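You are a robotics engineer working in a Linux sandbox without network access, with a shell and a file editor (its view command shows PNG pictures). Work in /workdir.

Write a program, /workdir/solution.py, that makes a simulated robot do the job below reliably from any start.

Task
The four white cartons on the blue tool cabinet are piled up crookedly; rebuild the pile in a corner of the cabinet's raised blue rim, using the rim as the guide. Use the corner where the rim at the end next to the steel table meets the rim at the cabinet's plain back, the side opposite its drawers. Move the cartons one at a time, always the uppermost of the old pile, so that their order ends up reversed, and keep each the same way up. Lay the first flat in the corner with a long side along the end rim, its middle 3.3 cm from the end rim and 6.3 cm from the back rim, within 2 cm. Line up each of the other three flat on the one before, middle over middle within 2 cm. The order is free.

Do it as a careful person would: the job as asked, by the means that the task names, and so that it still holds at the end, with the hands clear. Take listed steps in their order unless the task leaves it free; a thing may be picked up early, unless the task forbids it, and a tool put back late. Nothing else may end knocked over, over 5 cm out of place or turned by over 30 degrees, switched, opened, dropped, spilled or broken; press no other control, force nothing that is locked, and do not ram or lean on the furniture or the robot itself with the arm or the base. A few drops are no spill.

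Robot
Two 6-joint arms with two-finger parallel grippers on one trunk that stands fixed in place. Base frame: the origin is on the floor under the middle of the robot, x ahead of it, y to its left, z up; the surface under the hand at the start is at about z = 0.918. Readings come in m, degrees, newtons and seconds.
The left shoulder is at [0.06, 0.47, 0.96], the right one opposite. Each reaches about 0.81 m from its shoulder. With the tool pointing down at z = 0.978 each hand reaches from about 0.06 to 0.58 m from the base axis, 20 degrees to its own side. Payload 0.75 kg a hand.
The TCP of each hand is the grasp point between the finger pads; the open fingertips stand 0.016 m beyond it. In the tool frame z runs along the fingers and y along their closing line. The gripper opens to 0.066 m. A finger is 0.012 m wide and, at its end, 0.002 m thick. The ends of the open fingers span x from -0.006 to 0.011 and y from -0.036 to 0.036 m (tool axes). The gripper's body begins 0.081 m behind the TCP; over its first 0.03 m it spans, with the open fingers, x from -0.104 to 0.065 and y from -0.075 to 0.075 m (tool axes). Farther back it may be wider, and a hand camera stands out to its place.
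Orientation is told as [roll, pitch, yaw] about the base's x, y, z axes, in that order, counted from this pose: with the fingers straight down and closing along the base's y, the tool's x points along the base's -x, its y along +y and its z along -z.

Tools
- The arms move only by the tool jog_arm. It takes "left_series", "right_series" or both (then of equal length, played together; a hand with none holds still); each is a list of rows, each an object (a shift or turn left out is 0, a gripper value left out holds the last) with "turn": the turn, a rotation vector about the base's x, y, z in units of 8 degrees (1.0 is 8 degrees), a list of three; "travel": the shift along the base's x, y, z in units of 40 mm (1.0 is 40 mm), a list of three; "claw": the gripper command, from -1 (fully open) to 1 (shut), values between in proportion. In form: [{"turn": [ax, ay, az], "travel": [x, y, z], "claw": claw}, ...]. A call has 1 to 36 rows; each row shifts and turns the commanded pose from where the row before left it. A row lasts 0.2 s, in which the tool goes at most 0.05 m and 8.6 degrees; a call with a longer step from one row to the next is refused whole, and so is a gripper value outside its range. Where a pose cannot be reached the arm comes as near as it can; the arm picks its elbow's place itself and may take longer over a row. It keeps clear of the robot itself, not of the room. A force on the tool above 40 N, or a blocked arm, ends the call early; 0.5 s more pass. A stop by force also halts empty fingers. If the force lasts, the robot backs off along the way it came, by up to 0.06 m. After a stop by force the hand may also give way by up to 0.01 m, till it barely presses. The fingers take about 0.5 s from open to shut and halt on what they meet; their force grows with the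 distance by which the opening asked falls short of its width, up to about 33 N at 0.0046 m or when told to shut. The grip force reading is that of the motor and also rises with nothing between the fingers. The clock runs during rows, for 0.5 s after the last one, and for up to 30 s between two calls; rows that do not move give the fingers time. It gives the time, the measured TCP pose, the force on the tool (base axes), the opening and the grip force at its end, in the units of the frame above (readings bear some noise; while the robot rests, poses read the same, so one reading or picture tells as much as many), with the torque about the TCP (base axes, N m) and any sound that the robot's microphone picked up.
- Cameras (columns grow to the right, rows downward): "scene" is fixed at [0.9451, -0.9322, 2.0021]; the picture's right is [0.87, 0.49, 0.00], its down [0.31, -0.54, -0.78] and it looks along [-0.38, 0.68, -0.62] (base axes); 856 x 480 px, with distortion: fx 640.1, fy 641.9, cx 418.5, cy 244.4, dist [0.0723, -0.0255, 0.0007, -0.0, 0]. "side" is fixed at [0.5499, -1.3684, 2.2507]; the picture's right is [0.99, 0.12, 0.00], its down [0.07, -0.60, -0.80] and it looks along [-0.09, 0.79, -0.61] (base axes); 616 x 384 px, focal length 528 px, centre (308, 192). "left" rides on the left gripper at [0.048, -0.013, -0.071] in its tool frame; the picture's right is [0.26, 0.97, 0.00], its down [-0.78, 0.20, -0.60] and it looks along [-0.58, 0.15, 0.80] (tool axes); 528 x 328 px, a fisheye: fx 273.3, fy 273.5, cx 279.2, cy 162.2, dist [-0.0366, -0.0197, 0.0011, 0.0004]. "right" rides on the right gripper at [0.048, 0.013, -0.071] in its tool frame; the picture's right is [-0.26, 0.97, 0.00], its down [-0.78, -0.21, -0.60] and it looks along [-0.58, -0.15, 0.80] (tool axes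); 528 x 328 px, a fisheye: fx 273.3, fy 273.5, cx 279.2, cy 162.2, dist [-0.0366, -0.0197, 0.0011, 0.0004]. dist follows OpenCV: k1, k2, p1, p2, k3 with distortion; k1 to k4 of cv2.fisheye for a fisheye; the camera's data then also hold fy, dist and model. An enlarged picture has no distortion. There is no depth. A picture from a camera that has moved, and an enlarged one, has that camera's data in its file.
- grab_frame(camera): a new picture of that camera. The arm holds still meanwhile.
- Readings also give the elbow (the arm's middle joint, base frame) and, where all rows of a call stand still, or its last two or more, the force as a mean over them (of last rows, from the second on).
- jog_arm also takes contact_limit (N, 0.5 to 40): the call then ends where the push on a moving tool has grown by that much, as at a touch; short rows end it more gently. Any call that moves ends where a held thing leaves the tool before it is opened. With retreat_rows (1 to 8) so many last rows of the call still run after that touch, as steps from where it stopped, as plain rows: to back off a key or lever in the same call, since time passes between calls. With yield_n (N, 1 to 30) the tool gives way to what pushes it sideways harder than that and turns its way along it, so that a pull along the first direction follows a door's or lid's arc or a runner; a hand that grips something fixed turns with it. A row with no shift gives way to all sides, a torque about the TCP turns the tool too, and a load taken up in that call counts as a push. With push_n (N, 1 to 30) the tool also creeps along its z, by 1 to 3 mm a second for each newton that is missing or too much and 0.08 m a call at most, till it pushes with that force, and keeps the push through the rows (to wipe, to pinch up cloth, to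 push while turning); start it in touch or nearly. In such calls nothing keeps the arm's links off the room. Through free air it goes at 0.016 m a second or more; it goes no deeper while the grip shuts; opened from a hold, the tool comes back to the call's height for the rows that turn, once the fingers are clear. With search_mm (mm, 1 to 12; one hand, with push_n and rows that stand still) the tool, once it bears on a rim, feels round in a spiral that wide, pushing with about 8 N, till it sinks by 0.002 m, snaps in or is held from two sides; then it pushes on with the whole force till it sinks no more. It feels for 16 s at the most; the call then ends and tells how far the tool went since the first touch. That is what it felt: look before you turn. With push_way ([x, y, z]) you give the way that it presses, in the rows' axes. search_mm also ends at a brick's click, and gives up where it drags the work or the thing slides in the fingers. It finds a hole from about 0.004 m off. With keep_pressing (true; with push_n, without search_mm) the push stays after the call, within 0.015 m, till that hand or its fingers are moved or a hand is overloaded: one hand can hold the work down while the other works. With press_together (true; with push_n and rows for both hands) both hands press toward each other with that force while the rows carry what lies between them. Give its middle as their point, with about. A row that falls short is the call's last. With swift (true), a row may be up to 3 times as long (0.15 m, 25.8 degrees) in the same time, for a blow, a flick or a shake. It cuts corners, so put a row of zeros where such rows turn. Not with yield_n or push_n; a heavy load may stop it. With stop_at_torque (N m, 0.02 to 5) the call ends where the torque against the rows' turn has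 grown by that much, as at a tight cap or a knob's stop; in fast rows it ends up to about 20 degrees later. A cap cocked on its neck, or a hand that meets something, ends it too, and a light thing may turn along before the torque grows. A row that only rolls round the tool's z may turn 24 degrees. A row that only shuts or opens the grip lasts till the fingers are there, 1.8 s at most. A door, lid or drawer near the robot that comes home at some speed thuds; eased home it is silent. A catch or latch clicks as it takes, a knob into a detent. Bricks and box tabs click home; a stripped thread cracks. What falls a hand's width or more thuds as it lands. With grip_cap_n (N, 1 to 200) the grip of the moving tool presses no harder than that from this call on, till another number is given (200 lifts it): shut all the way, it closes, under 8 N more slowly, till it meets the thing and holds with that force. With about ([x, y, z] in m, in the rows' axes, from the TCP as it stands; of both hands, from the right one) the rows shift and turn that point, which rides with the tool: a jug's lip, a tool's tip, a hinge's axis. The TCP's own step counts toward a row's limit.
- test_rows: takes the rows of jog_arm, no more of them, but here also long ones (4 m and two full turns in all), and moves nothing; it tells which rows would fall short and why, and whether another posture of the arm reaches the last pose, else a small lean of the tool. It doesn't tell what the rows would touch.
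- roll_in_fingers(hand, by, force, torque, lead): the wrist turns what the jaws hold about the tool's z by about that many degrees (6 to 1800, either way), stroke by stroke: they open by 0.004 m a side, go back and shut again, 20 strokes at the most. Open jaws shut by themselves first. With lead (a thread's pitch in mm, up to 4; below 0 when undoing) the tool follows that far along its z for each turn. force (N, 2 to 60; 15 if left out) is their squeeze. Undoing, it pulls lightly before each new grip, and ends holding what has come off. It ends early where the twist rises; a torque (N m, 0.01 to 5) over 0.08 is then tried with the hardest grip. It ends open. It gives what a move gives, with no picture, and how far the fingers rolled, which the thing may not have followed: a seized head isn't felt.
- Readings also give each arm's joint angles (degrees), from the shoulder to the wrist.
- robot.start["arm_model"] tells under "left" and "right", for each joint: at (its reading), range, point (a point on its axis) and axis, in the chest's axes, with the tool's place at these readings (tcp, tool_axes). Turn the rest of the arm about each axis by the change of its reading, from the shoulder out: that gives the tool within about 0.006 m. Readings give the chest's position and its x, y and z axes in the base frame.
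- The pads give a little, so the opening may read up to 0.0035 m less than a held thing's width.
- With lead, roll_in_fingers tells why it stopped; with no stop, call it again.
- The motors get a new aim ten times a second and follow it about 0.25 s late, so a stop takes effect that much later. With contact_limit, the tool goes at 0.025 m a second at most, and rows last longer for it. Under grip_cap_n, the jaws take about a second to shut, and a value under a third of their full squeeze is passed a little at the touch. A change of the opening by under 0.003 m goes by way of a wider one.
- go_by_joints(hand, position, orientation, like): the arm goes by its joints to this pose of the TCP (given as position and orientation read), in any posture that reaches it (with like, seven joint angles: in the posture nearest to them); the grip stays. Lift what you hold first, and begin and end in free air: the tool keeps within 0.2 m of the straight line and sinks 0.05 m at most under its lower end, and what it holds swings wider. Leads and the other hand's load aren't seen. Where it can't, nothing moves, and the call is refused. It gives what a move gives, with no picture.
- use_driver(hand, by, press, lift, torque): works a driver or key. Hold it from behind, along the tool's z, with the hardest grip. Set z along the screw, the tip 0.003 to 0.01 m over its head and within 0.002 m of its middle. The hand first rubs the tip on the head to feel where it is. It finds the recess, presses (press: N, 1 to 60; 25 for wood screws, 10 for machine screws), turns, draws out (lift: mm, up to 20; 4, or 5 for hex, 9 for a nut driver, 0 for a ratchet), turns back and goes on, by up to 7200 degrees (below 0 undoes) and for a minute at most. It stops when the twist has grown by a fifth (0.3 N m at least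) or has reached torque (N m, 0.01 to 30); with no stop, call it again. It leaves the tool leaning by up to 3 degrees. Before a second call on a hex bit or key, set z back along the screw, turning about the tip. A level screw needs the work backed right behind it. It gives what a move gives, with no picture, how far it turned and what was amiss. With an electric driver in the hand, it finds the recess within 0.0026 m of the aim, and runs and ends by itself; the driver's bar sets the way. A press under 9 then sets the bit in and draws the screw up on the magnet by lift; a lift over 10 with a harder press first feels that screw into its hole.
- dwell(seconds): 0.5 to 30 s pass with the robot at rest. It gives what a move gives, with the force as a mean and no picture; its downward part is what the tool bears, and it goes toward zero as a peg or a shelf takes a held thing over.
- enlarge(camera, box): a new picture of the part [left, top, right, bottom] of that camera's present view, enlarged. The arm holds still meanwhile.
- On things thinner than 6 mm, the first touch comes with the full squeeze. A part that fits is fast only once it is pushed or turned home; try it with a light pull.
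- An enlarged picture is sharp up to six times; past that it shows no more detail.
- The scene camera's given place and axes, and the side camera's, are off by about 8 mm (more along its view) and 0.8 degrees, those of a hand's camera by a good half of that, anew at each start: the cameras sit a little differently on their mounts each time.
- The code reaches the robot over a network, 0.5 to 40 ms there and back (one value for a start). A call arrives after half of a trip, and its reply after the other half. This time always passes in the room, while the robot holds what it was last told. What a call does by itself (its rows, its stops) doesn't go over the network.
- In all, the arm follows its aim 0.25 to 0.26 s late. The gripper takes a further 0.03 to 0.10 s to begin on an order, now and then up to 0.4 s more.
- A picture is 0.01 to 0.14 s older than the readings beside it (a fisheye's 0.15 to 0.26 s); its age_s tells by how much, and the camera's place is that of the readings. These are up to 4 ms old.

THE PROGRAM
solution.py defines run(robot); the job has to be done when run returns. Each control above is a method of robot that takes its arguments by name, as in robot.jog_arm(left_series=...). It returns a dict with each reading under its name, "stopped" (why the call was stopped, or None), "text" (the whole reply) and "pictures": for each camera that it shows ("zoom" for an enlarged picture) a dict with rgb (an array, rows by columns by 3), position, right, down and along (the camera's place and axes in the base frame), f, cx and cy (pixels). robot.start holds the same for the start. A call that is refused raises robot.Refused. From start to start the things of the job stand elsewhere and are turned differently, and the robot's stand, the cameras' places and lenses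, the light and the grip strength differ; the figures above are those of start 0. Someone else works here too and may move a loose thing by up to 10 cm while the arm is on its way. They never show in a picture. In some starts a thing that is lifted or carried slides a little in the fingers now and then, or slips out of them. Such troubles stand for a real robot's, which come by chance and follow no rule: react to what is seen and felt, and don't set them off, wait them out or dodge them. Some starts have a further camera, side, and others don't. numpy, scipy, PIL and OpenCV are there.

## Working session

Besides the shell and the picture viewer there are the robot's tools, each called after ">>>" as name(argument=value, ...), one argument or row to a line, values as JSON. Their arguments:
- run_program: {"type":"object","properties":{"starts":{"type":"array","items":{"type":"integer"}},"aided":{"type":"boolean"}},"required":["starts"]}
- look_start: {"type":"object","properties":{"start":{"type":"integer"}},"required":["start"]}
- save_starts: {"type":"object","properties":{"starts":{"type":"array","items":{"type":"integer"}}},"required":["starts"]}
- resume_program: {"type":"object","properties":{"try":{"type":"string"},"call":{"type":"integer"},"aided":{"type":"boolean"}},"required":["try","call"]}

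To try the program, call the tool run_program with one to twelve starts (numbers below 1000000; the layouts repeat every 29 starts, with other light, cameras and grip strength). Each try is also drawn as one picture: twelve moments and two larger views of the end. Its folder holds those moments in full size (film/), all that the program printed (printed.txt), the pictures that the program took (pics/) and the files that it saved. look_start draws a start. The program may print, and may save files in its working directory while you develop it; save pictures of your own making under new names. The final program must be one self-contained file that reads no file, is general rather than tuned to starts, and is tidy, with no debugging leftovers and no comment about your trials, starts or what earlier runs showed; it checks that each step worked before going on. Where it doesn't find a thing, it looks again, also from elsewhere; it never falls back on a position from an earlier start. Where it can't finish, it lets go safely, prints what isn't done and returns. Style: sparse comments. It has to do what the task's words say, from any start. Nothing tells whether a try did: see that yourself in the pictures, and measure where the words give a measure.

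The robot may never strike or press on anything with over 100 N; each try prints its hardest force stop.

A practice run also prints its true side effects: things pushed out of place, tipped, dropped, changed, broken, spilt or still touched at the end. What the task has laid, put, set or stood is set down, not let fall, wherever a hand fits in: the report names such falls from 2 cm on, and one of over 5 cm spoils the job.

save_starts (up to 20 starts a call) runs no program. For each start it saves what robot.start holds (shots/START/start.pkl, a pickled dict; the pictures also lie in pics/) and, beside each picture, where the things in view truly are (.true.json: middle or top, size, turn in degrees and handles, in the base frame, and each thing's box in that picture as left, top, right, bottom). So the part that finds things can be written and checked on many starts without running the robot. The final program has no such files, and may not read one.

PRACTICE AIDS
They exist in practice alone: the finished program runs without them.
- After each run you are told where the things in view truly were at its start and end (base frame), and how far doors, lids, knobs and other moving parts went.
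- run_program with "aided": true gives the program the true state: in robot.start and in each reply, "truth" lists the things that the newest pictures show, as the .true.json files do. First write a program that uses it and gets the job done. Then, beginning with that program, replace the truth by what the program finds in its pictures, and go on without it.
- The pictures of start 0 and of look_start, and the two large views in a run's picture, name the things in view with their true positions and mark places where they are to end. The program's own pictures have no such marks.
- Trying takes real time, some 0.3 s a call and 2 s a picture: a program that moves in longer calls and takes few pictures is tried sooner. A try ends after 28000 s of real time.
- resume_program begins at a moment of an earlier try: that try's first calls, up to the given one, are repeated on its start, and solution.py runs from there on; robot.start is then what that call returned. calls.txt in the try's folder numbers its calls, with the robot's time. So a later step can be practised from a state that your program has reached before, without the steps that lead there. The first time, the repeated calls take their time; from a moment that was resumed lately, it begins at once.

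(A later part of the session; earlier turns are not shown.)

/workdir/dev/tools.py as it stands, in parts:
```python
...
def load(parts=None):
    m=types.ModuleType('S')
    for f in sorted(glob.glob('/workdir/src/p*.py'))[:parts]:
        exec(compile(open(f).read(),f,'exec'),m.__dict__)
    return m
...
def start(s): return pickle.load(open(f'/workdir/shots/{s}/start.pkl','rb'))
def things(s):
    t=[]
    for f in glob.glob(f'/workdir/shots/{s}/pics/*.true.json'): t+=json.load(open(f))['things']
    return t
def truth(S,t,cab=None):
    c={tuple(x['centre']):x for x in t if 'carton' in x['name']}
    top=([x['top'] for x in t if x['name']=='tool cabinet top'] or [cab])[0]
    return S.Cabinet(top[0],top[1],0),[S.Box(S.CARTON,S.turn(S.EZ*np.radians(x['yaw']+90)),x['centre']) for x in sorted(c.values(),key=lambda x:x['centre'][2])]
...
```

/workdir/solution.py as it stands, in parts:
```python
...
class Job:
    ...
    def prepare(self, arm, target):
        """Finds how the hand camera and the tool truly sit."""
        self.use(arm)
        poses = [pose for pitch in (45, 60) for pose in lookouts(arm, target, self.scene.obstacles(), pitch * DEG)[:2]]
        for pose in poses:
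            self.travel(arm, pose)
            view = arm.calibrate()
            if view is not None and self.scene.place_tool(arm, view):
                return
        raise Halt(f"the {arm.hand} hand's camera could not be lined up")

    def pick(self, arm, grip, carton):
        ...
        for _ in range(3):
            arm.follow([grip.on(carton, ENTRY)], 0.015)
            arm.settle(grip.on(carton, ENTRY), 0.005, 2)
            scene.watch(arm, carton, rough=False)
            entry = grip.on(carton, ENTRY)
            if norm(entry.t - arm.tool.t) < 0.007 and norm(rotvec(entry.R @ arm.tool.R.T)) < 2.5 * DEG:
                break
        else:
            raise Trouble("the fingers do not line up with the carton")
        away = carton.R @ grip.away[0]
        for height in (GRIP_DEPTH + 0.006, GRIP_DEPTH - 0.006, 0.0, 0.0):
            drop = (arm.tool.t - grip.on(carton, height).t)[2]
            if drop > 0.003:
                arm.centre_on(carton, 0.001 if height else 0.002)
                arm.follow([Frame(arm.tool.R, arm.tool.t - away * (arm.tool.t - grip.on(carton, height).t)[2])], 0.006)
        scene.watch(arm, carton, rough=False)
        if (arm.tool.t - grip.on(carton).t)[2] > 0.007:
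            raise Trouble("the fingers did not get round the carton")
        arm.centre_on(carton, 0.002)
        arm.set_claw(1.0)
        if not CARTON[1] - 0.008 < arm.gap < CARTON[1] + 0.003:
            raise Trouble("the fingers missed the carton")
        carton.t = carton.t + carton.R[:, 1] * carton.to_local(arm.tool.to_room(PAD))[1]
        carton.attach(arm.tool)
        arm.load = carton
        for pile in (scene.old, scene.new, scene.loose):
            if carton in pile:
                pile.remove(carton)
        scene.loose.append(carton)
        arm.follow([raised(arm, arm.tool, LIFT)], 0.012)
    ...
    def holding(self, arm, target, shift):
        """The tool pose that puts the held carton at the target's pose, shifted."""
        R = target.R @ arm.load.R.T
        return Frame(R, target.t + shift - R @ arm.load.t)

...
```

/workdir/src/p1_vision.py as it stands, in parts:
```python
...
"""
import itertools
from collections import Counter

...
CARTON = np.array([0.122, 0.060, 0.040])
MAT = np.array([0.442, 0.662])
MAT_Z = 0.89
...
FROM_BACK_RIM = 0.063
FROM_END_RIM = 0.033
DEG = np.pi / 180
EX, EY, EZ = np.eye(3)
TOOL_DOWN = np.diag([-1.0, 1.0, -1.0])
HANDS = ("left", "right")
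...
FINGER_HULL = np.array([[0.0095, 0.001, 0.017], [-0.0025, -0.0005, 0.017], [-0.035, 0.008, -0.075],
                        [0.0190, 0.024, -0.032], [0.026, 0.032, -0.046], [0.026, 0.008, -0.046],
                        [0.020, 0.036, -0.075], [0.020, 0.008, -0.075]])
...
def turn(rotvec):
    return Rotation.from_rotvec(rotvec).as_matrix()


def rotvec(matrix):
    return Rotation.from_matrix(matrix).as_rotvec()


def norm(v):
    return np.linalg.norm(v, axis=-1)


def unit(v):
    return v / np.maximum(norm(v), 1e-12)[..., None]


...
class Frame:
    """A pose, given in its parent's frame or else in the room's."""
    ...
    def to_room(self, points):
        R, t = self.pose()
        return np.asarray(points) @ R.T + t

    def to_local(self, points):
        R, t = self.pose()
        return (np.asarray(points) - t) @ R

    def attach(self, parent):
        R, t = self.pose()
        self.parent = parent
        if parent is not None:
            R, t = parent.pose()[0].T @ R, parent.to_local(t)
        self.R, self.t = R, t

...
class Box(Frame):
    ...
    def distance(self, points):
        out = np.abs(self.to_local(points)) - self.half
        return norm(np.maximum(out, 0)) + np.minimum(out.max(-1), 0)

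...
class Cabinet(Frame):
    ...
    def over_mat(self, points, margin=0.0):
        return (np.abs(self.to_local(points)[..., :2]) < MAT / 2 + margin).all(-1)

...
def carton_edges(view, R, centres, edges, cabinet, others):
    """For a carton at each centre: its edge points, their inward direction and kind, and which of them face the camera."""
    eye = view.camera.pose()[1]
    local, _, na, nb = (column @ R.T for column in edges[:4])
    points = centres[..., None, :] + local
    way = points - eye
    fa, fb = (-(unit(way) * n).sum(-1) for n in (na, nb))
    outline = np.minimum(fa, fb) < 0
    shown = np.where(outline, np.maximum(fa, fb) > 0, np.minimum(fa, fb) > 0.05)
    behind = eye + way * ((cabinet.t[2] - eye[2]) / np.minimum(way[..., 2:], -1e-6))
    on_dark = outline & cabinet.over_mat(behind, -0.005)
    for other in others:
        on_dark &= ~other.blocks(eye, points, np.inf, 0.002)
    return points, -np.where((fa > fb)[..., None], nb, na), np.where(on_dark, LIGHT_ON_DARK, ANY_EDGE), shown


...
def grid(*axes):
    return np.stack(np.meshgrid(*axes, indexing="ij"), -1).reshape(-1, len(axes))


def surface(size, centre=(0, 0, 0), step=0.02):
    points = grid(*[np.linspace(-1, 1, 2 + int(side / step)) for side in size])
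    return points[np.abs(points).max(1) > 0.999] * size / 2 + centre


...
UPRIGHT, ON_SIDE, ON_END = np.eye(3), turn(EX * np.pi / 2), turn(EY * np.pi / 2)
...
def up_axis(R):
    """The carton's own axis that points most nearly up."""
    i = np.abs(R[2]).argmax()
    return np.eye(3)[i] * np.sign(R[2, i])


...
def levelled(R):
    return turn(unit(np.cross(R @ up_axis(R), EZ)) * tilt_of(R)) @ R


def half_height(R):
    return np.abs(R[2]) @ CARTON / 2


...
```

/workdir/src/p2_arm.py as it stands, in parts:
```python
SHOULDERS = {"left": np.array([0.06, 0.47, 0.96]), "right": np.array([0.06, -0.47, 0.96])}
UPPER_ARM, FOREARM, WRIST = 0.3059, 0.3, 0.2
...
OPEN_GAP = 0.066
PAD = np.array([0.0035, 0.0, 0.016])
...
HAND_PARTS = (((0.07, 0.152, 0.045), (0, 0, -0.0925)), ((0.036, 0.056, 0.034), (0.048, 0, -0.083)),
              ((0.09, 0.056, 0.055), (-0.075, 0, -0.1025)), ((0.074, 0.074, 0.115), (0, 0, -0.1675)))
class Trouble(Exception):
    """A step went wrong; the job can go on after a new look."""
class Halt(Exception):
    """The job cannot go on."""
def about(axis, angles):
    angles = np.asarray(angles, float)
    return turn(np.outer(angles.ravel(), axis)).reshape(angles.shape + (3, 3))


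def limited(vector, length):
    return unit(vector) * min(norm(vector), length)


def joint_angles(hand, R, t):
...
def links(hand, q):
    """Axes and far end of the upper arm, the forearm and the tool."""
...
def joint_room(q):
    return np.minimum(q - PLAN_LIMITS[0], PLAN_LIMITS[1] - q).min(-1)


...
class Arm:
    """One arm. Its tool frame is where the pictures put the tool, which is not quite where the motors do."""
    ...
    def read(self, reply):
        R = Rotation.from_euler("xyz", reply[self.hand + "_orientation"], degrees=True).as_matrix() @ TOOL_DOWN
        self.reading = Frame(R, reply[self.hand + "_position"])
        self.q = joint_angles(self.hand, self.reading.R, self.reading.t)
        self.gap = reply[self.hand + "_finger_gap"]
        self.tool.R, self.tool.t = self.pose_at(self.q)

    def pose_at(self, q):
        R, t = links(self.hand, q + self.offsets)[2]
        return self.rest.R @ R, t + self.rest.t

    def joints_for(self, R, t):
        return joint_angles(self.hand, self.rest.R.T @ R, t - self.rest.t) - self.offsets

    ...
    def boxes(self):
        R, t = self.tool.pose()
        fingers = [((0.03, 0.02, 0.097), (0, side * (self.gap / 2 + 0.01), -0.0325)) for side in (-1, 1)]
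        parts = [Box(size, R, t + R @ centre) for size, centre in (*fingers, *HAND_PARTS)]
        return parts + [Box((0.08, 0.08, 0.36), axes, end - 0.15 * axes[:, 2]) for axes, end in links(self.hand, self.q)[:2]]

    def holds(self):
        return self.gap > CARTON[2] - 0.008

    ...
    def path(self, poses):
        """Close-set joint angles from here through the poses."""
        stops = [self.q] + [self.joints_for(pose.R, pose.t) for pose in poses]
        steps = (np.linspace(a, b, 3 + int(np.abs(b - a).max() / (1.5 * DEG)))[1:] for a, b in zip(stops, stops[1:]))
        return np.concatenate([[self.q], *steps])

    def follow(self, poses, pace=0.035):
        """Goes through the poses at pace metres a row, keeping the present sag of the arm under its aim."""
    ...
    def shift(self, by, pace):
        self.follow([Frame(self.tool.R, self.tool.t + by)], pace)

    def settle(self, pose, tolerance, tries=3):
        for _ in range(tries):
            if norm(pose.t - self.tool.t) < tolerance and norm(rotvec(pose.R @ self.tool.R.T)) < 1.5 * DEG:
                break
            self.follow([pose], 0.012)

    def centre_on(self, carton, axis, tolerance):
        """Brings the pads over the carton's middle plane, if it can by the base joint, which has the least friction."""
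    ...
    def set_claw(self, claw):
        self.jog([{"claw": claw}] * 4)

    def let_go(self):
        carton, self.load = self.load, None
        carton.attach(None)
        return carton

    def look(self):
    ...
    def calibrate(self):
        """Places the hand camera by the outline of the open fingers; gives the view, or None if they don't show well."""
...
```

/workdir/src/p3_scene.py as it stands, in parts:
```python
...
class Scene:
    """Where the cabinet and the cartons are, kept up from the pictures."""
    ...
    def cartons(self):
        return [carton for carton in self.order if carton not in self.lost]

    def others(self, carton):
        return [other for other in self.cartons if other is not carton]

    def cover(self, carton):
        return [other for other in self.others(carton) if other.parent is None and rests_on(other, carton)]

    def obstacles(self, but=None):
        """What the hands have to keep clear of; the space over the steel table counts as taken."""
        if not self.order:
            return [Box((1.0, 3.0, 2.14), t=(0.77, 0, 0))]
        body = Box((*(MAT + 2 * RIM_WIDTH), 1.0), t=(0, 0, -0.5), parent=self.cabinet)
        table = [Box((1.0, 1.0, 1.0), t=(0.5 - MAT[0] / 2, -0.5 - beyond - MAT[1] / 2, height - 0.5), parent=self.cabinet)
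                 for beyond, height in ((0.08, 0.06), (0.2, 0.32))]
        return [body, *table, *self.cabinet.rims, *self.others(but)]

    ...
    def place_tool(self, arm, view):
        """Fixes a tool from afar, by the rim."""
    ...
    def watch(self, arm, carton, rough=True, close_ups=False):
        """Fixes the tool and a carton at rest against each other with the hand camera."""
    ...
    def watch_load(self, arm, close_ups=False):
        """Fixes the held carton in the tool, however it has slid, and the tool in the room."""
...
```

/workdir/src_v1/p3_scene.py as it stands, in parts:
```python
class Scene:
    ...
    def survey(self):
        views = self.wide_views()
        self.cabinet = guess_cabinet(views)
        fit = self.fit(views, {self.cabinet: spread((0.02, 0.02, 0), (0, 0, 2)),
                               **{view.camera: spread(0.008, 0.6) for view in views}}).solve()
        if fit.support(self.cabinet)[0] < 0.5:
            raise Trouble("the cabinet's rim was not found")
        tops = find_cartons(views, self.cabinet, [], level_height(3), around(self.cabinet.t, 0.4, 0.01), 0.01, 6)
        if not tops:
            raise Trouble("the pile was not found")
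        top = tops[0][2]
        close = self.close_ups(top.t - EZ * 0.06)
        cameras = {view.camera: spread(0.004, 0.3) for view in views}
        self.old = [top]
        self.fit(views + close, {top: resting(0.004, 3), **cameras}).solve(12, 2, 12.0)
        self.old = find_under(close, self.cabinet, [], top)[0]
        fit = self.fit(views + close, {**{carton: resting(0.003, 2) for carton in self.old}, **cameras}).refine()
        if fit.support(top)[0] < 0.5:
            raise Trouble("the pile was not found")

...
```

```bash
cd /workdir && cat > src/p4_plan.py <<'E'


ENTRY = 0.012
HOVER = 0.04
LIFT = 0.03
REACH = 0.59


def hand_points():
    finger = np.array([a + s * (b - a) for a, b in itertools.combinations(FINGER_HULL, 2) for s in (0.0, 0.3, 0.6, 1.0)])
    finger = np.unique(finger + EY * OPEN_GAP / 2, axis=0)
    return np.concatenate([finger, finger * [1, -1, 1], *(surface(*part) for part in HAND_PARTS)])


HAND_POINTS = hand_points()
CARTON_POINTS = surface(CARTON)


def clearance(arm, R, t, obstacles, points=HAND_POINTS):
    """The least distance of hand and arm from the obstacles at each of a row of tool poses."""
    hand = points @ np.swapaxes(R, 1, 2) + t[:, None]
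    limbs = np.stack([end - back * axes[..., 2] for axes, end in links(arm.hand, arm.joints_for(R, t))[:2]
                      for back in np.arange(0, 0.3, 0.04)], 1)
    return np.min([np.minimum(box.distance(hand).min(1), box.distance(limbs).min(1) - 0.045) for box in obstacles], 0)


def raised(arm, pose, height):
    """The pose lifted, and drawn toward the shoulder as far as the arm's reach asks."""
    t = pose.t + EZ * height
    wrist = t - arm.rest.t - WRIST * (arm.rest.R.T @ pose.R)[:, 2] - SHOULDERS[arm.hand]
    excess = norm(wrist[:2]) - np.sqrt(max(REACH ** 2 - wrist[2] ** 2, 0))
    return Frame(pose.R, t - max(excess, 0) * unit(wrist * [1, 1, 0]))


def ways(arm, start, goal):
    """Ways to the goal: straight, over the top, round a corner, and with a step aside at either end."""
    def over(a, b, level):
        return [raised(arm, pose, level - pose.t[2]) for pose in (a, b)] + [goal]

    top = max(start.t[2], goal.t[2])
    yield [goal]
    for rise in np.arange(0, 0.25, 0.03):
        yield over(start, goal, top + rise)
    for (near, far), share in itertools.product(((start, goal), (goal, start)), (0.6, 1.0)):
        yield [Frame(near.R, near.t + EY * share * (far.t - near.t)), goal]
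    for length, rise, angle in grid((0.05, 0.1), (0.01, 0.05, 0.12), np.arange(8) * np.pi / 4):
        aside = length * turn(EZ * angle)[:, 0]
        yield over(Frame(start.R, start.t + aside), goal, top + rise)
        yield over(start, Frame(goal.R, goal.t + aside), top + rise)


def route(arm, goal, obstacles, wanted=0.03):
    """The first way to the goal that keeps its distance, or else the one that keeps the most."""
    points = HAND_POINTS
    if arm.load is not None:
        points = np.concatenate([points, arm.tool.to_local(arm.load.to_room(CARTON_POINTS))])
    outcomes = []
    for way in ways(arm, Frame(*arm.tool.pose()), goal):
        q = arm.path(way)
        room = joint_room(q)
        if room.min() < min(0, room[0], room[-1]) - 2 * DEG:
            continue
        R, t = arm.pose_at(q)
        clear = clearance(arm, R, t, obstacles, points)
        # Next to a tight end the way may be as tight, but it has to widen from there.
        allowed = np.min([clear[i] + 0.15 * norm(t - t[i]) for i in (0, -1)], 0)
        short = (np.minimum(wanted, allowed) - clear).max()
        if short < 0.004:
            return way
        outcomes.append((clear.min() - min(0.012, clear[0] - 0.003, clear[-1] - 0.003), -short, way))
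    outcomes = [outcome for outcome in outcomes if outcome[0] > 0]
    if not outcomes:
        raise Trouble(f"the {arm.hand} arm has no free way")
    return max(outcomes, key=lambda outcome: outcome[1])[2]


class Grips:
    """Ways to hold a carton, in its own frame: the tool's axes, the place of the pads and the axis between them."""

    def __init__(self, R, pad, across, cost):
        self.R, self.pad, self.across, self.cost = R, pad, across, cost

    @classmethod
    def every(cls):
        """On each of the four long faces, either way round: tilted, off the middle, leaning, deep or shallow."""
        pitch, offset, lean, depth = grid(np.arange(-15, 76, 5) * DEG, np.arange(-0.04, 0.041, 0.01),
                                          np.array([0, -5, 5]) * DEG, (0.024, 0.016)).T
        cost = (offset / 0.018) ** 2 + (lean / (3.5 * DEG)) ** 2 + (depth < 0.02)
        parts = []
        for roll, yaw in grid(np.arange(4) * np.pi / 2, (0, np.pi)):
            face = np.rint(turn(EX * roll) @ turn(EZ * yaw))
            pad = np.outer(-offset, EX) + np.outer(half_height(face.T) - depth, EZ)
            parts.append((face @ about(EY, -pitch) @ TOOL_DOWN @ about(EX, lean), pad @ face.T,
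                          np.tile(face[:, 1], (len(pad), 1)), cost))
        return cls(*(np.concatenate(column) for column in zip(*parts)))

    @classmethod
    def present(cls, arm):
        R = arm.load.R.T
        return cls(R[None], (R @ (PAD - arm.load.t))[None], np.rint(R[None, :, 1]), np.zeros(1))

    def __getitem__(self, which):
        return Grips(*(column[np.atleast_1d(which)] for column in (self.R, self.pad, self.across, self.cost)))

    def approach(self, R):
        """With the carton turned by R: how far the pads are under its upper face, and the way out per metre of rise."""
        up = up_axis(R.reshape(-1, 3, 3)[0])
        back = unit((self.R[..., 2] * self.across).sum(-1, keepdims=True) * self.across - self.R[..., 2])
        return np.abs(up) @ CARTON / 2 - self.pad @ up, (back + up) / np.maximum(1 + back @ up, 0.1)[:, None]

    def poses(self, R, t, above=None):
        """Tool poses for carton poses by grips: holding, or with the pads so far above the carton."""
        depth, away = self.approach(R)
        pad = self.pad if above is None else self.pad + (depth + above)[:, None] * away
        return R[..., None, :, :] @ self.R, (pad - self.R @ PAD) @ np.swapaxes(R, -1, -2) + t[..., None, :]

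    def on(self, carton, above=None):
        R, t = self.poses(carton.R, carton.t, above)
        return Frame(R[0], t[0])

    def awkwardness(self, R):
        """Grows with the tool's tilt on a carton turned by R; endless where the grip does not come from above."""
        up, depth = up_axis(R), self.approach(R)[0]
        pitch = np.arctan2(-self.R[..., 0] @ up, -self.R[..., 2] @ up) / DEG
        usable = (np.abs(self.across @ up) < 0.5) & (depth > 0.004) & (depth < 0.055) & (pitch > -62) & (pitch < 78)
        return np.where(usable, ((pitch - 15) / 42) ** 2 + (np.maximum(pitch - 45, 0) / 11) ** 2 + (depth / 0.04) ** 4, np.inf)

    def strain(self, arm, R, t):
        """Grows as the arm has to stretch; endless where it cannot reach."""
        q = np.stack([arm.joints_for(*self.poses(R, t, above)) for above in (None, ENTRY)])
        stretch = np.maximum(48 * DEG - q[..., 2].min(0), 0) / (12 * DEG)
        return np.where(joint_room(q).min(0) > 0, stretch ** 2, np.inf)

    def fit(self, arm, carton, obstacles, margin=0.008):
        """Which of the grips get to the carton and away from it without touching anything."""
        free = np.arange(len(self.R))
        for above in (None, ENTRY, HOVER):
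            if len(free):
                R, t = self[free].poses(carton.R, carton.t, above)
                free = free[(clearance(arm, R, t, obstacles) > margin) & (clearance(arm, R, t, [carton]) > -0.002)]
        return np.isin(np.arange(len(self.R)), free)


GRIPS = Grips.every()


def both_ways(carton):
    return [Box(CARTON, carton.R @ turn(EZ * angle), carton.t) for angle in (0, np.pi)]


def handy_grips(arm, poses, obstacles, most, lie=None):
    """The best grips that serve at all these poses of a carton, and also in the given lie, with what each costs."""
    cost = GRIPS.cost + sum(GRIPS.awkwardness(pose.R) for pose in poses) + (0 if lie is None else GRIPS.awkwardness(lie))
    usable = np.flatnonzero(np.isfinite(cost))
    for pose in poses:
        cost[usable] += GRIPS[usable].strain(arm, pose.R, pose.t)
    usable = np.argsort(cost)[:np.isfinite(cost).sum()]
    chosen = np.zeros(0, int)
    for first in range(0, len(usable), 40):
        some = usable[first:first + 40]
        for pose in poses:
            some = some[GRIPS[some].fit(arm, pose, obstacles)]
        chosen = np.r_[chosen, some][:most]
        if len(chosen) == most:
            break
    return GRIPS[chosen], cost[chosen]


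def direct_moves(scene, carton, goal):
    for arm, target in itertools.product(scene.arms, both_ways(goal)):
        grips, cost = handy_grips(arm, [carton, target], scene.obstacles(carton), 1)
        if len(cost):
            yield cost[0], arm, grips, target


def free_spots(scene, carton, lie):
    """Poses on the mat for a carton in this lie that keep off the rim, the corner and the other cartons."""
    table = grid(np.linspace(-0.17, 0.11, 9), np.linspace(-0.27, 0.27, 17), np.arange(0, 360, 15) * DEG)
    R = scene.cabinet.R @ about(EZ, table[:, 2]) @ lie
    t = scene.cabinet.to_room(np.c_[table[:, :2], np.full(len(table), half_height(lie))])
    outline = surface(CARTON, step=0.04) @ np.swapaxes(R, 1, 2) + t[:, None]
    free = scene.cabinet.over_mat(outline, -0.014).all(1)
    for other in (*scene.others(carton), scene.corner()):
        free &= other.distance(outline).min(1) > 0.05
    cost = (norm(t - carton.pose()[1]) / 0.3) ** 2 + np.sin(table[:, 2]) ** 2 + ~scene.cabinet.over_mat(outline, -0.04).all(1)
    return R[free], t[free], cost[free]


def best_spot(spots, visits, obstacles):
    """The cheapest spot that each visit (arm, grips, their costs) can get at, with its cost and the first grip."""
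    R, t, spot_cost = spots
    total = spot_cost + sum(cost.min(1) for _, _, cost in visits)
    for i in np.argsort(total)[:min(np.isfinite(total).sum(), 80)]:
        spot, chosen = Box(CARTON, R[i], t[i]), []
        for arm, grips, cost in visits:
            some = np.argsort(cost[i])[:min(np.isfinite(cost[i]).sum(), 6)]
            chosen += [(cost[i, j], arm, grips[j]) for j in some[grips[some].fit(arm, spot, obstacles)][:1]]
        if len(chosen) == len(visits):
            return spot_cost[i] + sum(choice[0] for choice in chosen), *chosen[0][1:], spot
    return None


def moves_aside(scene, carton, lie, goal):
    """Moves that set the carton on the mat in this lie; with a goal, so that one more move gets it there."""
    spots, obstacles = free_spots(scene, carton, lie), scene.obstacles(carton)

    def visits(poses):
        for arm, pose in itertools.product(scene.arms, poses):
            grips, cost = handy_grips(arm, [pose], obstacles, 40, lie)
            if len(cost):
                yield arm, grips, cost + grips.strain(arm, *spots[:2])

    ends = [[carton]] if goal is None else [[carton], both_ways(goal)]
    moves = (best_spot(spots, pair, obstacles) for pair in itertools.product(*map(visits, ends)))
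    return [move for move in moves if move is not None]


def plan_move(scene, carton, goal, detour):
    """The arm, the grip and the carton's next pose on its way to the goal, or just out of the way.

    A carton that has turned over is first stood on end, from where it can be laid the right way up.
    """
    moves = [] if goal is None else list(direct_moves(scene, carton, goal))
    if min((move[0] for move in moves), default=np.inf) > detour:
        moves += [(cost + detour, *rest) for cost, *rest in moves_aside(scene, carton, UPRIGHT, goal)]
    for lies, onward in (((ON_END, ON_END.T), goal), ((UPRIGHT,), None), ((ON_END, ON_END.T), None), ((levelled(carton.R),), None)):
        moves = moves or [move for lie in lies for move in moves_aside(scene, carton, lie, onward)]
    if not moves:
        raise Halt("a carton is out of reach")
    return min(moves, key=lambda move: move[0])[1:]


def parking(arm):
    shoulder = SHOULDERS[arm.hand]
    return Frame(TOOL_DOWN, shoulder + [0.07, -0.1 * np.sign(shoulder[1]), 0.2])


def lookouts(arm, target, obstacles, pitch=None):
    """Free tool poses from which the hand camera looks toward the target, the handiest first."""
    found = []
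    for bearing, radius in grid(np.arange(-80, 81, 20) * DEG, (0.2, 0.3, 0.4)):
        wrist = SHOULDERS[arm.hand] + [radius * np.cos(bearing), radius * np.sin(bearing), 0.36]
        way = target - wrist
        tilt = np.clip(np.arctan2(norm(way[:2]), -way[2] - 0.13) - 37 * DEG, 0, None) if pitch is None else pitch
        R = turn(EZ * np.arctan2(way[1], way[0])) @ turn(-EY * tilt) @ TOOL_DOWN
        pose = Frame(R, wrist + WRIST * R[:, 2])
        if joint_room(arm.joints_for(R, pose.t)) > 0 and clearance(arm, R[None], pose.t[None], obstacles)[0] > 0.05:
            found.append((abs(norm(way[:2]) - 0.4) + radius / 2, pose))
    return [pose for _, pose in sorted(found, key=lambda f: f[0])]
E
cat > src/p5_job.py <<'E'


RIM_GAP = 0.007
MOST_MOVES = 10
MOST_TROUBLES = 14


def matches(carton, goal, metres, degrees):
    skew = np.arcsin(min(1.0, abs(carton.R[:, 0] @ goal.R[:, 1])))
    return carton.R[2, 2] > np.cos(3 * DEG) and norm(carton.t - goal.t) < metres and skew < degrees * DEG


class Job:
    def __init__(self, robot):
        self.arms = [Arm(robot, hand) for hand in HANDS]
        self.scene = Scene(robot, self.arms)
        self.active = None
        self.laid = set()
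        self.moves = Counter()

    def goal(self, level):
        """Where this carton belongs: on the one before, and of such places the nearest to the corner's."""
        goal = self.scene.corner(level)
        if level:
            over = self.scene.order[level - 1].t + EZ * CARTON[2]
            goal.t = over + limited((goal.t - over) * [1, 1, 0], 0.003)
        return goal

    def finished(self):
        """How many cartons, from the lowest up, are where they belong."""
        done = (carton in self.laid and carton not in self.scene.lost and matches(carton, self.goal(level), 0.014, 8)
                for level, carton in enumerate(self.scene.order))
        return sum(itertools.takewhile(bool, done))

    def travel(self, arm, pose):
        obstacles = self.scene.obstacles(arm.load) + [box for other in self.arms if other is not arm for box in other.boxes()]
        arm.follow(route(arm, pose, obstacles), 0.04 if arm.load is None else 0.025)

    def use(self, arm):
        """One arm at a time is over the cabinet; the other waits near its shoulder."""
        if self.active not in (None, arm):
            self.travel(self.active, parking(self.active))
        self.active = arm

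    def hand_view(self, arm, pose):
        """A view from this pose with camera and tool fixed by the pictures, if that works out."""
        self.use(arm)
        self.travel(arm, pose)
        view = arm.calibrate() if arm.mount is None else arm.look()
        if view is None or (self.scene.order and not self.scene.place_tool(arm, view)):
            return []
        view.camera.attach(None)
        return [view]

    def prepare(self, arm, target):
        """Finds how the hand camera and the tool truly sit."""
        poses = [pose for pitch in (45, 60) for pose in lookouts(arm, target, self.scene.obstacles(), pitch * DEG)[:2]]
        if not any(self.hand_view(arm, pose) for pose in poses):
            raise Trouble(f"the {arm.hand} hand's camera could not be lined up")

    def look_around(self, find, what):
        """Tries to find things with the fixed cameras, then also with a hand's camera from one place after another."""
        if find([]):
            return
        for choice, arm in itertools.product((0, 2, 5), self.arms):
            target = np.array([0.5, 0.15, MAT_Z])
            if self.scene.order:
                target = self.scene.cabinet.t + [0, 0.5, 0] * (self.scene.lost[0].t - self.scene.cabinet.t)
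            for pose in lookouts(arm, target, self.scene.obstacles(), None if arm.mount else 45 * DEG)[choice:choice + 1]:
                if find(self.hand_view(arm, pose)):
                    return
        raise Halt(f"{what} could not be found")

    def pick(self, arm, grip, carton):
        scene = self.scene
        self.travel(arm, raised(arm, grip.on(carton, HOVER), 0))
        scene.watch(arm, carton)
        for _ in range(3):
            arm.settle(grip.on(carton, ENTRY), 0.005)
            scene.watch(arm, carton, rough=False)
            entry = grip.on(carton, ENTRY)
            if norm(entry.t - arm.tool.t) < 0.007 and norm(rotvec(entry.R @ arm.tool.R.T)) < 2.5 * DEG:
                break
        else:
            raise Trouble("the fingers do not line up with the carton")
        (depth,), (away,) = grip.approach(carton.R)
        away, up = carton.R @ away, carton.R @ up_axis(carton.R)
        for above in (0.006, -0.006, *np.arange(-0.022, 0.006 - depth, -0.016), None, None):
            if (arm.tool.t - grip.on(carton, above).t) @ up > 0.003:
                arm.centre_on(carton, grip.across[0], 0.001 if above and above > -0.01 else 0.002)
                arm.shift(away * ((grip.on(carton, above).t - arm.tool.t) @ up), 0.006)
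        scene.watch(arm, carton, rough=False)
        if (arm.tool.t - grip.on(carton).t) @ up > 0.007:
            raise Trouble("the fingers did not get round the carton")
        arm.centre_on(carton, grip.across[0], 0.002)
        self.laid.discard(carton)
        arm.set_claw(1.0)
        if not -0.008 < arm.gap - CARTON @ np.abs(grip.across[0]) < 0.003:
            raise Trouble("the fingers missed the carton")
        across = carton.R @ grip.across[0]
        carton.t = carton.t + across * ((arm.tool.to_room(PAD) - carton.t) @ across)
        carton.attach(arm.tool)
        arm.load = carton
        arm.follow([raised(arm, arm.tool, LIFT)], 0.012)
        scene.watch_load(arm)

    def holding(self, arm, target, shift):
        """The tool pose that puts the held carton at the target's pose, shifted."""
        pose = Grips.present(arm).on(target)
        if (joint_room(arm.joints_for(pose.R, pose.t)) < -9 * DEG
                or not Grips.present(arm).fit(arm, target, self.scene.obstacles(arm.load), -0.003)[0]):
            raise Trouble("the carton has slid too far in the fingers")
        return Frame(pose.R, pose.t + shift)

    def place(self, arm, target, in_corner=False):
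        scene, carton = self.scene, arm.load
        aside = scene.cabinet.R @ np.array([RIM_GAP, RIM_GAP, 0]) * in_corner
        self.travel(arm, raised(arm, self.holding(arm, target, aside), LIFT))
        scene.watch_load(arm, close_ups=True)
        for _ in range(3):
            arm.settle(self.holding(arm, target, aside + EZ * 0.014), 0.004)
            scene.watch_load(arm, close_ups=in_corner)
            R, t = carton.pose()
            if norm((target.t + aside - t)[:2]) < 0.004 and norm(rotvec(target.R @ R.T)) < 2.5 * DEG:
                break
        if in_corner:
            arm.follow([self.holding(arm, target, aside + EZ * 0.003)], 0.006)
            arm.follow([self.holding(arm, target, -0.2 * aside + EZ * 0.002)], 0.004)
        grip = Grips.present(arm)
        self.set_down(arm, carton.pose()[1][2] - target.t[2])
        carton.R, carton.t[2] = levelled(carton.R), target.t[2]
        (depth,), (away,) = grip.approach(carton.R)
        out = [Frame(arm.tool.R, arm.tool.t + carton.R @ away * (depth + above)) for above in (-0.005, ENTRY, HOVER)]
        arm.follow([*out[:2], raised(arm, out[2], 0)], 0.012)
        scene.watch(arm, carton, close_ups=True)

    def set_down(self, arm, drop):
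        """Lowers the held carton by drop and on till the arm stops following, then opens the fingers."""
        arm.shift(-EZ * (max(drop, 0) + 0.002), 0.005)
        for _ in range(6):
            before = arm.tool.t[2]
            arm.shift(-EZ * 0.004, 0.005)
            if before - arm.tool.t[2] < 0.002:
                break
        arm.let_go()
        arm.set_claw(-1.0)

    def put_aside(self, arm):
        """Sets the held carton on a free spot of the mat, lying as it does now."""
        scene, grip = self.scene, Grips.present(arm)
        spots = free_spots(scene, arm.load, levelled(arm.load.pose()[0]))
        move = best_spot(spots, [(arm, grip, grip.strain(arm, *spots[:2]))], scene.obstacles(arm.load))
        if move is None:
            raise Halt("there is no room to set a carton down")
        self.place(arm, move[-1])

    def withdraw(self):
        """Empties the working hand and takes it out of the way."""
        arm = self.active
        if arm is None:
            return
        if arm.load is not None and arm.holds():
            self.put_aside(arm)
        elif arm.load is not None:
            self.scene.lost.append(arm.let_go())
        if arm.holds() and arm.gap < OPEN_GAP - 0.002:
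            arm.set_claw(-1.0)
        if arm.tool.t[2] < MAT_Z + 0.25:
            arm.follow([raised(arm, arm.tool, 0.05)], 0.015)
        if arm.gap < OPEN_GAP - 0.002:
            arm.set_claw(-1.0)
        self.use(None)

    def next_move(self):
        """The carton to move next and its goal; one that is only in the way has none."""
        scene, level = self.scene, self.finished()
        carton, goal = scene.order[level], self.goal(level)
        in_way = scene.cover(carton) or [other for other in scene.order[level + 1:]
                                         if goal.distance(other.to_room(CARTON_POINTS)).min() < 0.008]
        while in_way:
            carton, goal = in_way[0], None
            in_way = scene.cover(carton)
        return carton, goal

    def step(self):
        scene = self.scene
        carton, goal = self.next_move()
        if self.moves[carton] == MOST_MOVES:
            raise Halt("a carton will not stay where it is put")
        detour = 4.0 * 3 ** self.moves[carton]
        arm, grip, target = plan_move(scene, carton, goal, detour)
        while not arm.sightings:
            self.prepare(arm, carton.t)
            arm, grip, target = plan_move(scene, carton, goal, detour)
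        self.use(arm)
        self.pick(arm, grip, carton)
        self.moves[carton] += 1
        final = goal is not None and norm(target.t - goal.t) < 1e-6
        self.place(arm, target, final and carton is scene.order[0])
        if final and (matches(carton, goal, 0.009, 5) or self.moves[carton] > 4):
            self.laid.add(carton)

    def work(self):
        for arm in self.arms:
            arm.follow([parking(arm)])
        self.look_around(self.scene.survey, "the pile")
        sure = True
        for _ in range(MOST_TROUBLES):
            try:
                while not sure or self.finished() < 4:
                    if sure:
                        self.step()
                        sure = self.finished() < 4
                    else:
                        self.withdraw()
                        self.look_around(self.scene.search, "a carton")
                        sure = True
                self.use(None)
                return
            except Trouble as trouble:
                print(f"Looking again, since {trouble}.")
                sure = False
        raise Halt("too much went wrong")

    def give_up(self):
        """Sets down what is held and draws the hand back, as far as that can be done."""
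        arm = self.active
        for _ in range(3):
            try:
                return self.withdraw()
            except (Trouble, Halt):
                if arm.load is not None and arm.holds():
                    with contextlib.suppress(Trouble):
                        R, t = arm.load.pose()
                        floor = max([MAT_Z] + [other.t[2] + half_height(other.R) for other in self.scene.others(arm.load)
                                               if other.distance(np.r_[t[:2], other.t[2]]) < 0.03])
                        self.set_down(arm, t[2] - half_height(R) - floor)


def run(robot):
    job = Job(robot)
    try:
        job.work()
        print("Done: the four cartons are piled in the corner.")
    except (Trouble, Halt, robot.Refused) as reason:
        print(f"Not done: {reason}. Only {job.finished()} of the four cartons are piled in the corner.")
        with contextlib.suppress(robot.Refused):
            job.give_up()
E
python3 - <<'E'
p='/workdir/src/p1_vision.py'; s=open(p).read()
s=s.replace("import itertools\n","import contextlib\nimport itertools\n")
open(p,'w').write(s)
p='/workdir/src/p3_scene.py'; s=open(p).read()
s=s.replace('''    def obstacles(self''','''    def corner(self, level=0):
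        place = (FROM_BACK_RIM - MAT[0] / 2, FROM_END_RIM - MAT[1] / 2, (level + 0.5) * CARTON[2])
        return Box(CARTON, self.cabinet.R, self.cabinet.to_room(place))

    def obstacles(self''')
open(p,'w').write(s)
p='/workdir/dev/tools.py'; s=open(p).read()
s+='''
def gripinfo(S,g,R):
    up=S.up_axis(R); return '%.0f/%.0f/%.0f/%.0f'%(np.degrees(np.arctan2(-g.R[0,:,0]@up,-g.R[0,:,2]@up)),1000*g.pad[0,0]*np.sign(g.R[0,0,0]),np.degrees(np.arcsin(g.R[0,:,2]@g.across[0])),1000*g.approach(R)[0][0])
def lie(S,R):
    u=S.up_axis(R); return 'E' if u[0] else 'S' if u[1] else 'U' if u[2]>0 else 'D'
class Rb: pass
def put(S,a,p):
    a.reading=p; a.q=S.joint_angles(a.hand,p.R,p.t); a.tool.R,a.tool.t=a.pose_at(a.q)
def dry(S,J,limit=12):
    """Plans the rest of the job offline."""
    sc=J.scene; out=[]
    for a in J.arms: put(S,a,S.parking(a))
    try:
      while J.finished()<4 and len(out)<limit:
        c,g=J.next_move()
        a,gr,tg=S.plan_move(sc,c,g,4*3**J.moves[c]); J.moves[c]+=1
        for o in J.arms:
            if o is not a: put(S,o,S.parking(o))
        b1=a.joints_for(gr.on(c).R,gr.on(c).t)[2]*57.3; b2=a.joints_for(gr.on(tg).R,gr.on(tg).t)[2]*57.3
        fin=g is not None and S.norm(tg.t-g.t)<1e-6
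        out.append('%s%s(%d,%d)%s'%(a.hand[0].upper(),gripinfo(S,gr,c.R),b1,b2,';' if fin else '>'+lie(S,tg.R)))
        S.route(a,S.raised(a,gr.on(c,S.HOVER),0),sc.obstacles())
        put(S,a,gr.on(c)); c.attach(a.tool); a.load=c; put(S,a,S.raised(a,a.tool,S.LIFT))
        S.route(a,S.raised(a,J.holding(a,tg,0),S.LIFT),sc.obstacles(c))
        a.let_go(); c.R,c.t=tg.R,tg.t; put(S,a,S.raised(a,gr.on(tg,S.HOVER),0)); S.route(a,S.parking(a),sc.obstacles())
        if fin: J.laid.add(c)
    except (S.Trouble,S.Halt) as e: out.append(repr(e))
    return out
def offline(S,s):
    rb=Rb(); rb.start=start(s); J=S.Job(rb)
    J.scene.cabinet,old=truth(S,things(s),{23:[.55,.28],38:[.55,.23]}.get(s)); J.scene.order=old[::-1]
    return J
'''
open(p,'w').write(s)
E
cat > dev/t_plan.py <<'E'
from dev.tools import *
import time
S=load()
for s in map(int,sys.argv[1:]):
    t0=time.time(); print(s,' '.join(dry(S,offline(S,s))),'%.0fs'%(time.time()-t0),flush=True)
E
(./py dev/t_plan.py $(seq 0 14) > /tmp/p0.txt 2>&1 &  ./py dev/t_plan.py $(seq 15 28) > /tmp/p1.txt 2>&1; wait); cat /tmp/p0.txt /tmp/p1.txt
```

```text
0 L25/0/0/16(78,51); L30/0/0/24(88,50); L35/0/0/24(101,48); L45/0/0/24(110,48); 1s
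1 L45/10/0/16(70,36); L50/10/0/24(69,36); L50/0/-5/24(88,39); L15/0/0/24(49,70)>U R45/0/0/24(43,70); 3s
2 L45/10/-5/16(68,36); L50/10/-5/24(66,37); L55/10/-5/24(91,36); L20/0/0/24(51,49)>U R50/10/0/24(44,69); 6s
3 R35/0/0/16(52,95); R20/0/0/24(52,83); R25/0/0/24(49,81); R10/0/0/16(46,62); 5s
4 L35/0/0/24(47,48)>U R30/0/0/16(44,88); L40/0/0/24(52,49)>U R35/0/0/24(50,89); L35/0/0/24(62,48)>U R30/0/0/24(45,80); L25/0/0/24(51,47)>U R40/0/0/24(46,82); 5s
5 R50/0/0/16(44,89); R35/0/0/24(52,80); R35/0/5/16(38,79); R25/-30/0/24(31,57); Trouble('the right arm has no free way') 8s
6 L45/10/0/16(79,36); R50/10/0/24(41,83); L50/0/-5/24(101,39); R45/10/5/24(36,76); 4s
7 L35/0/0/16(45,73); L35/0/0/24(47,70); L25/0/0/24(48,58); L25/0/0/24(51,51); 1s
8 R55/10/0/16(31,103); R40/0/0/24(49,94); R50/0/5/24(31,99); R40/0/0/24(46,84); 7s
9 L50/0/0/16(47,38); L50/0/-5/24(44,44); L50/0/-5/24(69,39); L35/0/0/24(44,55)>U R40/0/0/24(35,67); 5s
10 R55/10/0/16(32,103); R40/0/0/24(44,94); L40/0/0/24(50,58)>U R40/0/0/24(47,90); R40/0/0/24(42,84); 8s
11 L40/0/0/16(48,60); L45/0/0/24(46,59); L35/0/0/24(62,48); L30/-20/-5/24(54,40); 3s
12 L40/0/0/16(51,76); L40/0/0/24(50,73); L30/0/0/24(53,62); L25/0/0/24(48,51); 1s
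13 L45/0/0/16(70,42); L45/0/0/24(65,38); L50/0/0/24(90,36); L15/0/0/24(55,61)>U R40/0/0/24(46,72); 3s
14 L25/0/0/16(80,51); L30/0/0/24(91,50); L35/0/0/24(103,48); L45/0/0/24(113,48); 1s
15 L20/0/0/16(50,89); L15/0/0/24(53,83); L15/0/0/24(59,77); L15/0/0/24(65,71); 1s
16 L50/10/0/16(45,40); R50/20/0/24(32,84); L50/0/-5/24(66,39); L40/0/0/24(46,57)>U R40/0/0/24(35,67); 5s
17 L35/0/0/16(49,73); L35/0/0/24(47,70); L20/0/0/24(49,54); L20/-20/0/24(45,42); 2s
18 R55/20/0/16(29,115); R45/0/0/24(46,107); L45/0/0/24(44,72)>U R15/0/0/24(58,65); R45/0/0/24(42,98); 3s
19 L50/10/-5/16(73,28); R40/0/0/24(46,94); R55/0/5/24(29,101); R40/0/0/24(43,84); 7s
20 R45/10/0/16(42,88); R35/0/0/24(53,80); R30/10/5/24(38,78); R25/-30/0/24(32,57); 8s
21 L35/0/0/16(51,57); L35/0/0/24(51,54); L35/0/0/24(69,48); L45/0/0/24(76,48); 1s
22 L35/0/0/16(52,57); L35/0/0/24(51,54); L35/0/0/24(71,48); L45/0/0/24(76,48); 1s
23 L45/0/0/16(48,57); L45/0/0/24(44,54); L45/0/0/24(66,48); L45/0/0/24(63,41); 1s
24 L45/0/0/16(80,42); L45/0/0/24(78,38); L50/0/0/24(99,36); L15/0/0/24(67,61)>U R40/0/0/24(46,72); 3s
25 L30/0/0/24(55,56)>U R30/0/0/16(47,92); L25/0/0/24(50,52)>U R30/0/0/24(48,89); L20/0/0/24(59,48)>U R30/0/0/24(48,84); L20/0/0/24(61,48)>U R30/0/0/24(48,78); 11s
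26 L55/40/-5/24(25,61)>U R20/0/0/16(49,97); R50/20/0/24(34,111); L50/20/0/24(31,49)>U R20/0/0/24(50,88); R50/20/5/24(34,106); 5s
27 L55/20/-5/16(44,25); R45/10/0/24(41,93); L45/0/0/24(43,81)>U R40/0/0/24(42,84); R45/10/0/24(35,84); 7s
28 L35/0/0/24(49,90)>U R20/0/0/16(52,60); R55/10/0/24(33,101); L25/0/0/24(54,82)>U R20/0/0/24(53,78); L25/0/0/24(54,52)>U R30/0/0/24(48,78); 13s
```

```bash
cd /workdir && sed -i 's/(0.024, 0.016)).T/(0.021, 0.015)).T/' src/p4_plan.py && cat > /tmp/a.py <<'E'
from dev.tools import *
S=load()
for s in (5,20):
    J=offline(S,s); print(dry(S,J,3)); sc=J.scene
    print(sc.cabinet.t,sc.order[3].t,sc.order[2].t)
    c,g=J.next_move(); a,gr,tg=S.plan_move(sc,c,g,4); print(gripinfo(S,gr,c.R))
    for ab in (None,.012,.04):
        p=gr.on(c,ab); print(ab,[round(float(S.clearance(a,p.R[None],p.t[None],[o])[0]),3) for o in sc.obstacles(c)],fmt(a.joints_for(p.R,p.t)*57.3))
    p=S.raised(a,gr.on(c,.04),0); print(p.t-gr.on(c,.04).t)
    try: w=S.route(a,p,sc.obstacles()); print([x.t.round(3) for x in w])
    except Exception as e: print(e)
    put(S,a,gr.on(c)); c.attach(a.tool); a.load=c; put(S,a,S.raised(a,a.tool,S.LIFT))
    try: w=S.route(a,S.raised(a,J.holding(a,tg,0),S.LIFT),sc.obstacles(c)); print([x.t.round(3) for x in w])
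    except Exception as e: print(e)
E
./py /tmp/a.py
```

```text
['R50/0/0/15(44,89);', 'R35/0/0/21(51,79);', 'R35/0/5/21(39,79);']
[0.5  0.23 0.89] [ 0.49  -0.044  0.91 ] [ 0.342 -0.068  0.99 ]
25/-30/0/21
None [0.016, 0.065, 0.009, 0.16, 0.193, 0.024, 0.534, 0.037, 0.019, 0.011]   48.9   60.2   30.8  -19.5   72.9   52.0
0.012 [0.049, 0.082, 0.012, 0.169, 0.207, 0.046, 0.54, 0.063, 0.027, 0.011]   49.4   58.7   27.4  -19.2   77.7   50.9
0.04 [0.077, 0.096, 0.015, 0.181, 0.221, 0.071, 0.546, 0.089, 0.049, 0.015]   49.9   58.3   22.7  -19.0   82.7   49.7
[-0.00275658 -0.00327685  0.        ]
[array([ 0.316, -0.069,  1.075]), array([ 0.451, -0.062,  1.075]), array([ 0.5  , -0.047,  0.986])]
the right arm has no free way
['R45/10/0/15(42,88);', 'R35/0/0/21(52,79);', 'R35/0/5/21(40,79);']
[0.5  0.23 0.89] [ 0.49  -0.047  0.91 ] [ 0.342 -0.068  0.99 ]
25/-30/0/21
None [0.016, 0.063, 0.009, 0.16, 0.193, 0.021, 0.537, 0.037, 0.019, 0.011]   48.7   59.4   32.4  -19.5   72.1   52.1
0.012 [0.049, 0.079, 0.011, 0.169, 0.207, 0.044, 0.543, 0.063, 0.027, 0.011]   49.2   57.8   29.1  -19.2   76.9   50.9
0.04 [0.077, 0.094, 0.013, 0.181, 0.221, 0.07, 0.549, 0.089, 0.049, 0.015]   49.7   57.3   24.7  -19.0   81.7   49.8
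[-0.00128618 -0.00151817  0.        ]
[array([ 0.316, -0.069,  1.075]), array([ 0.453, -0.063,  1.075]), array([ 0.502, -0.049,  0.986])]
[array([ 0.345, -0.242,  1.285]), array([ 0.292, -0.205,  1.285]), array([ 0.368, -0.068,  1.075])]
```

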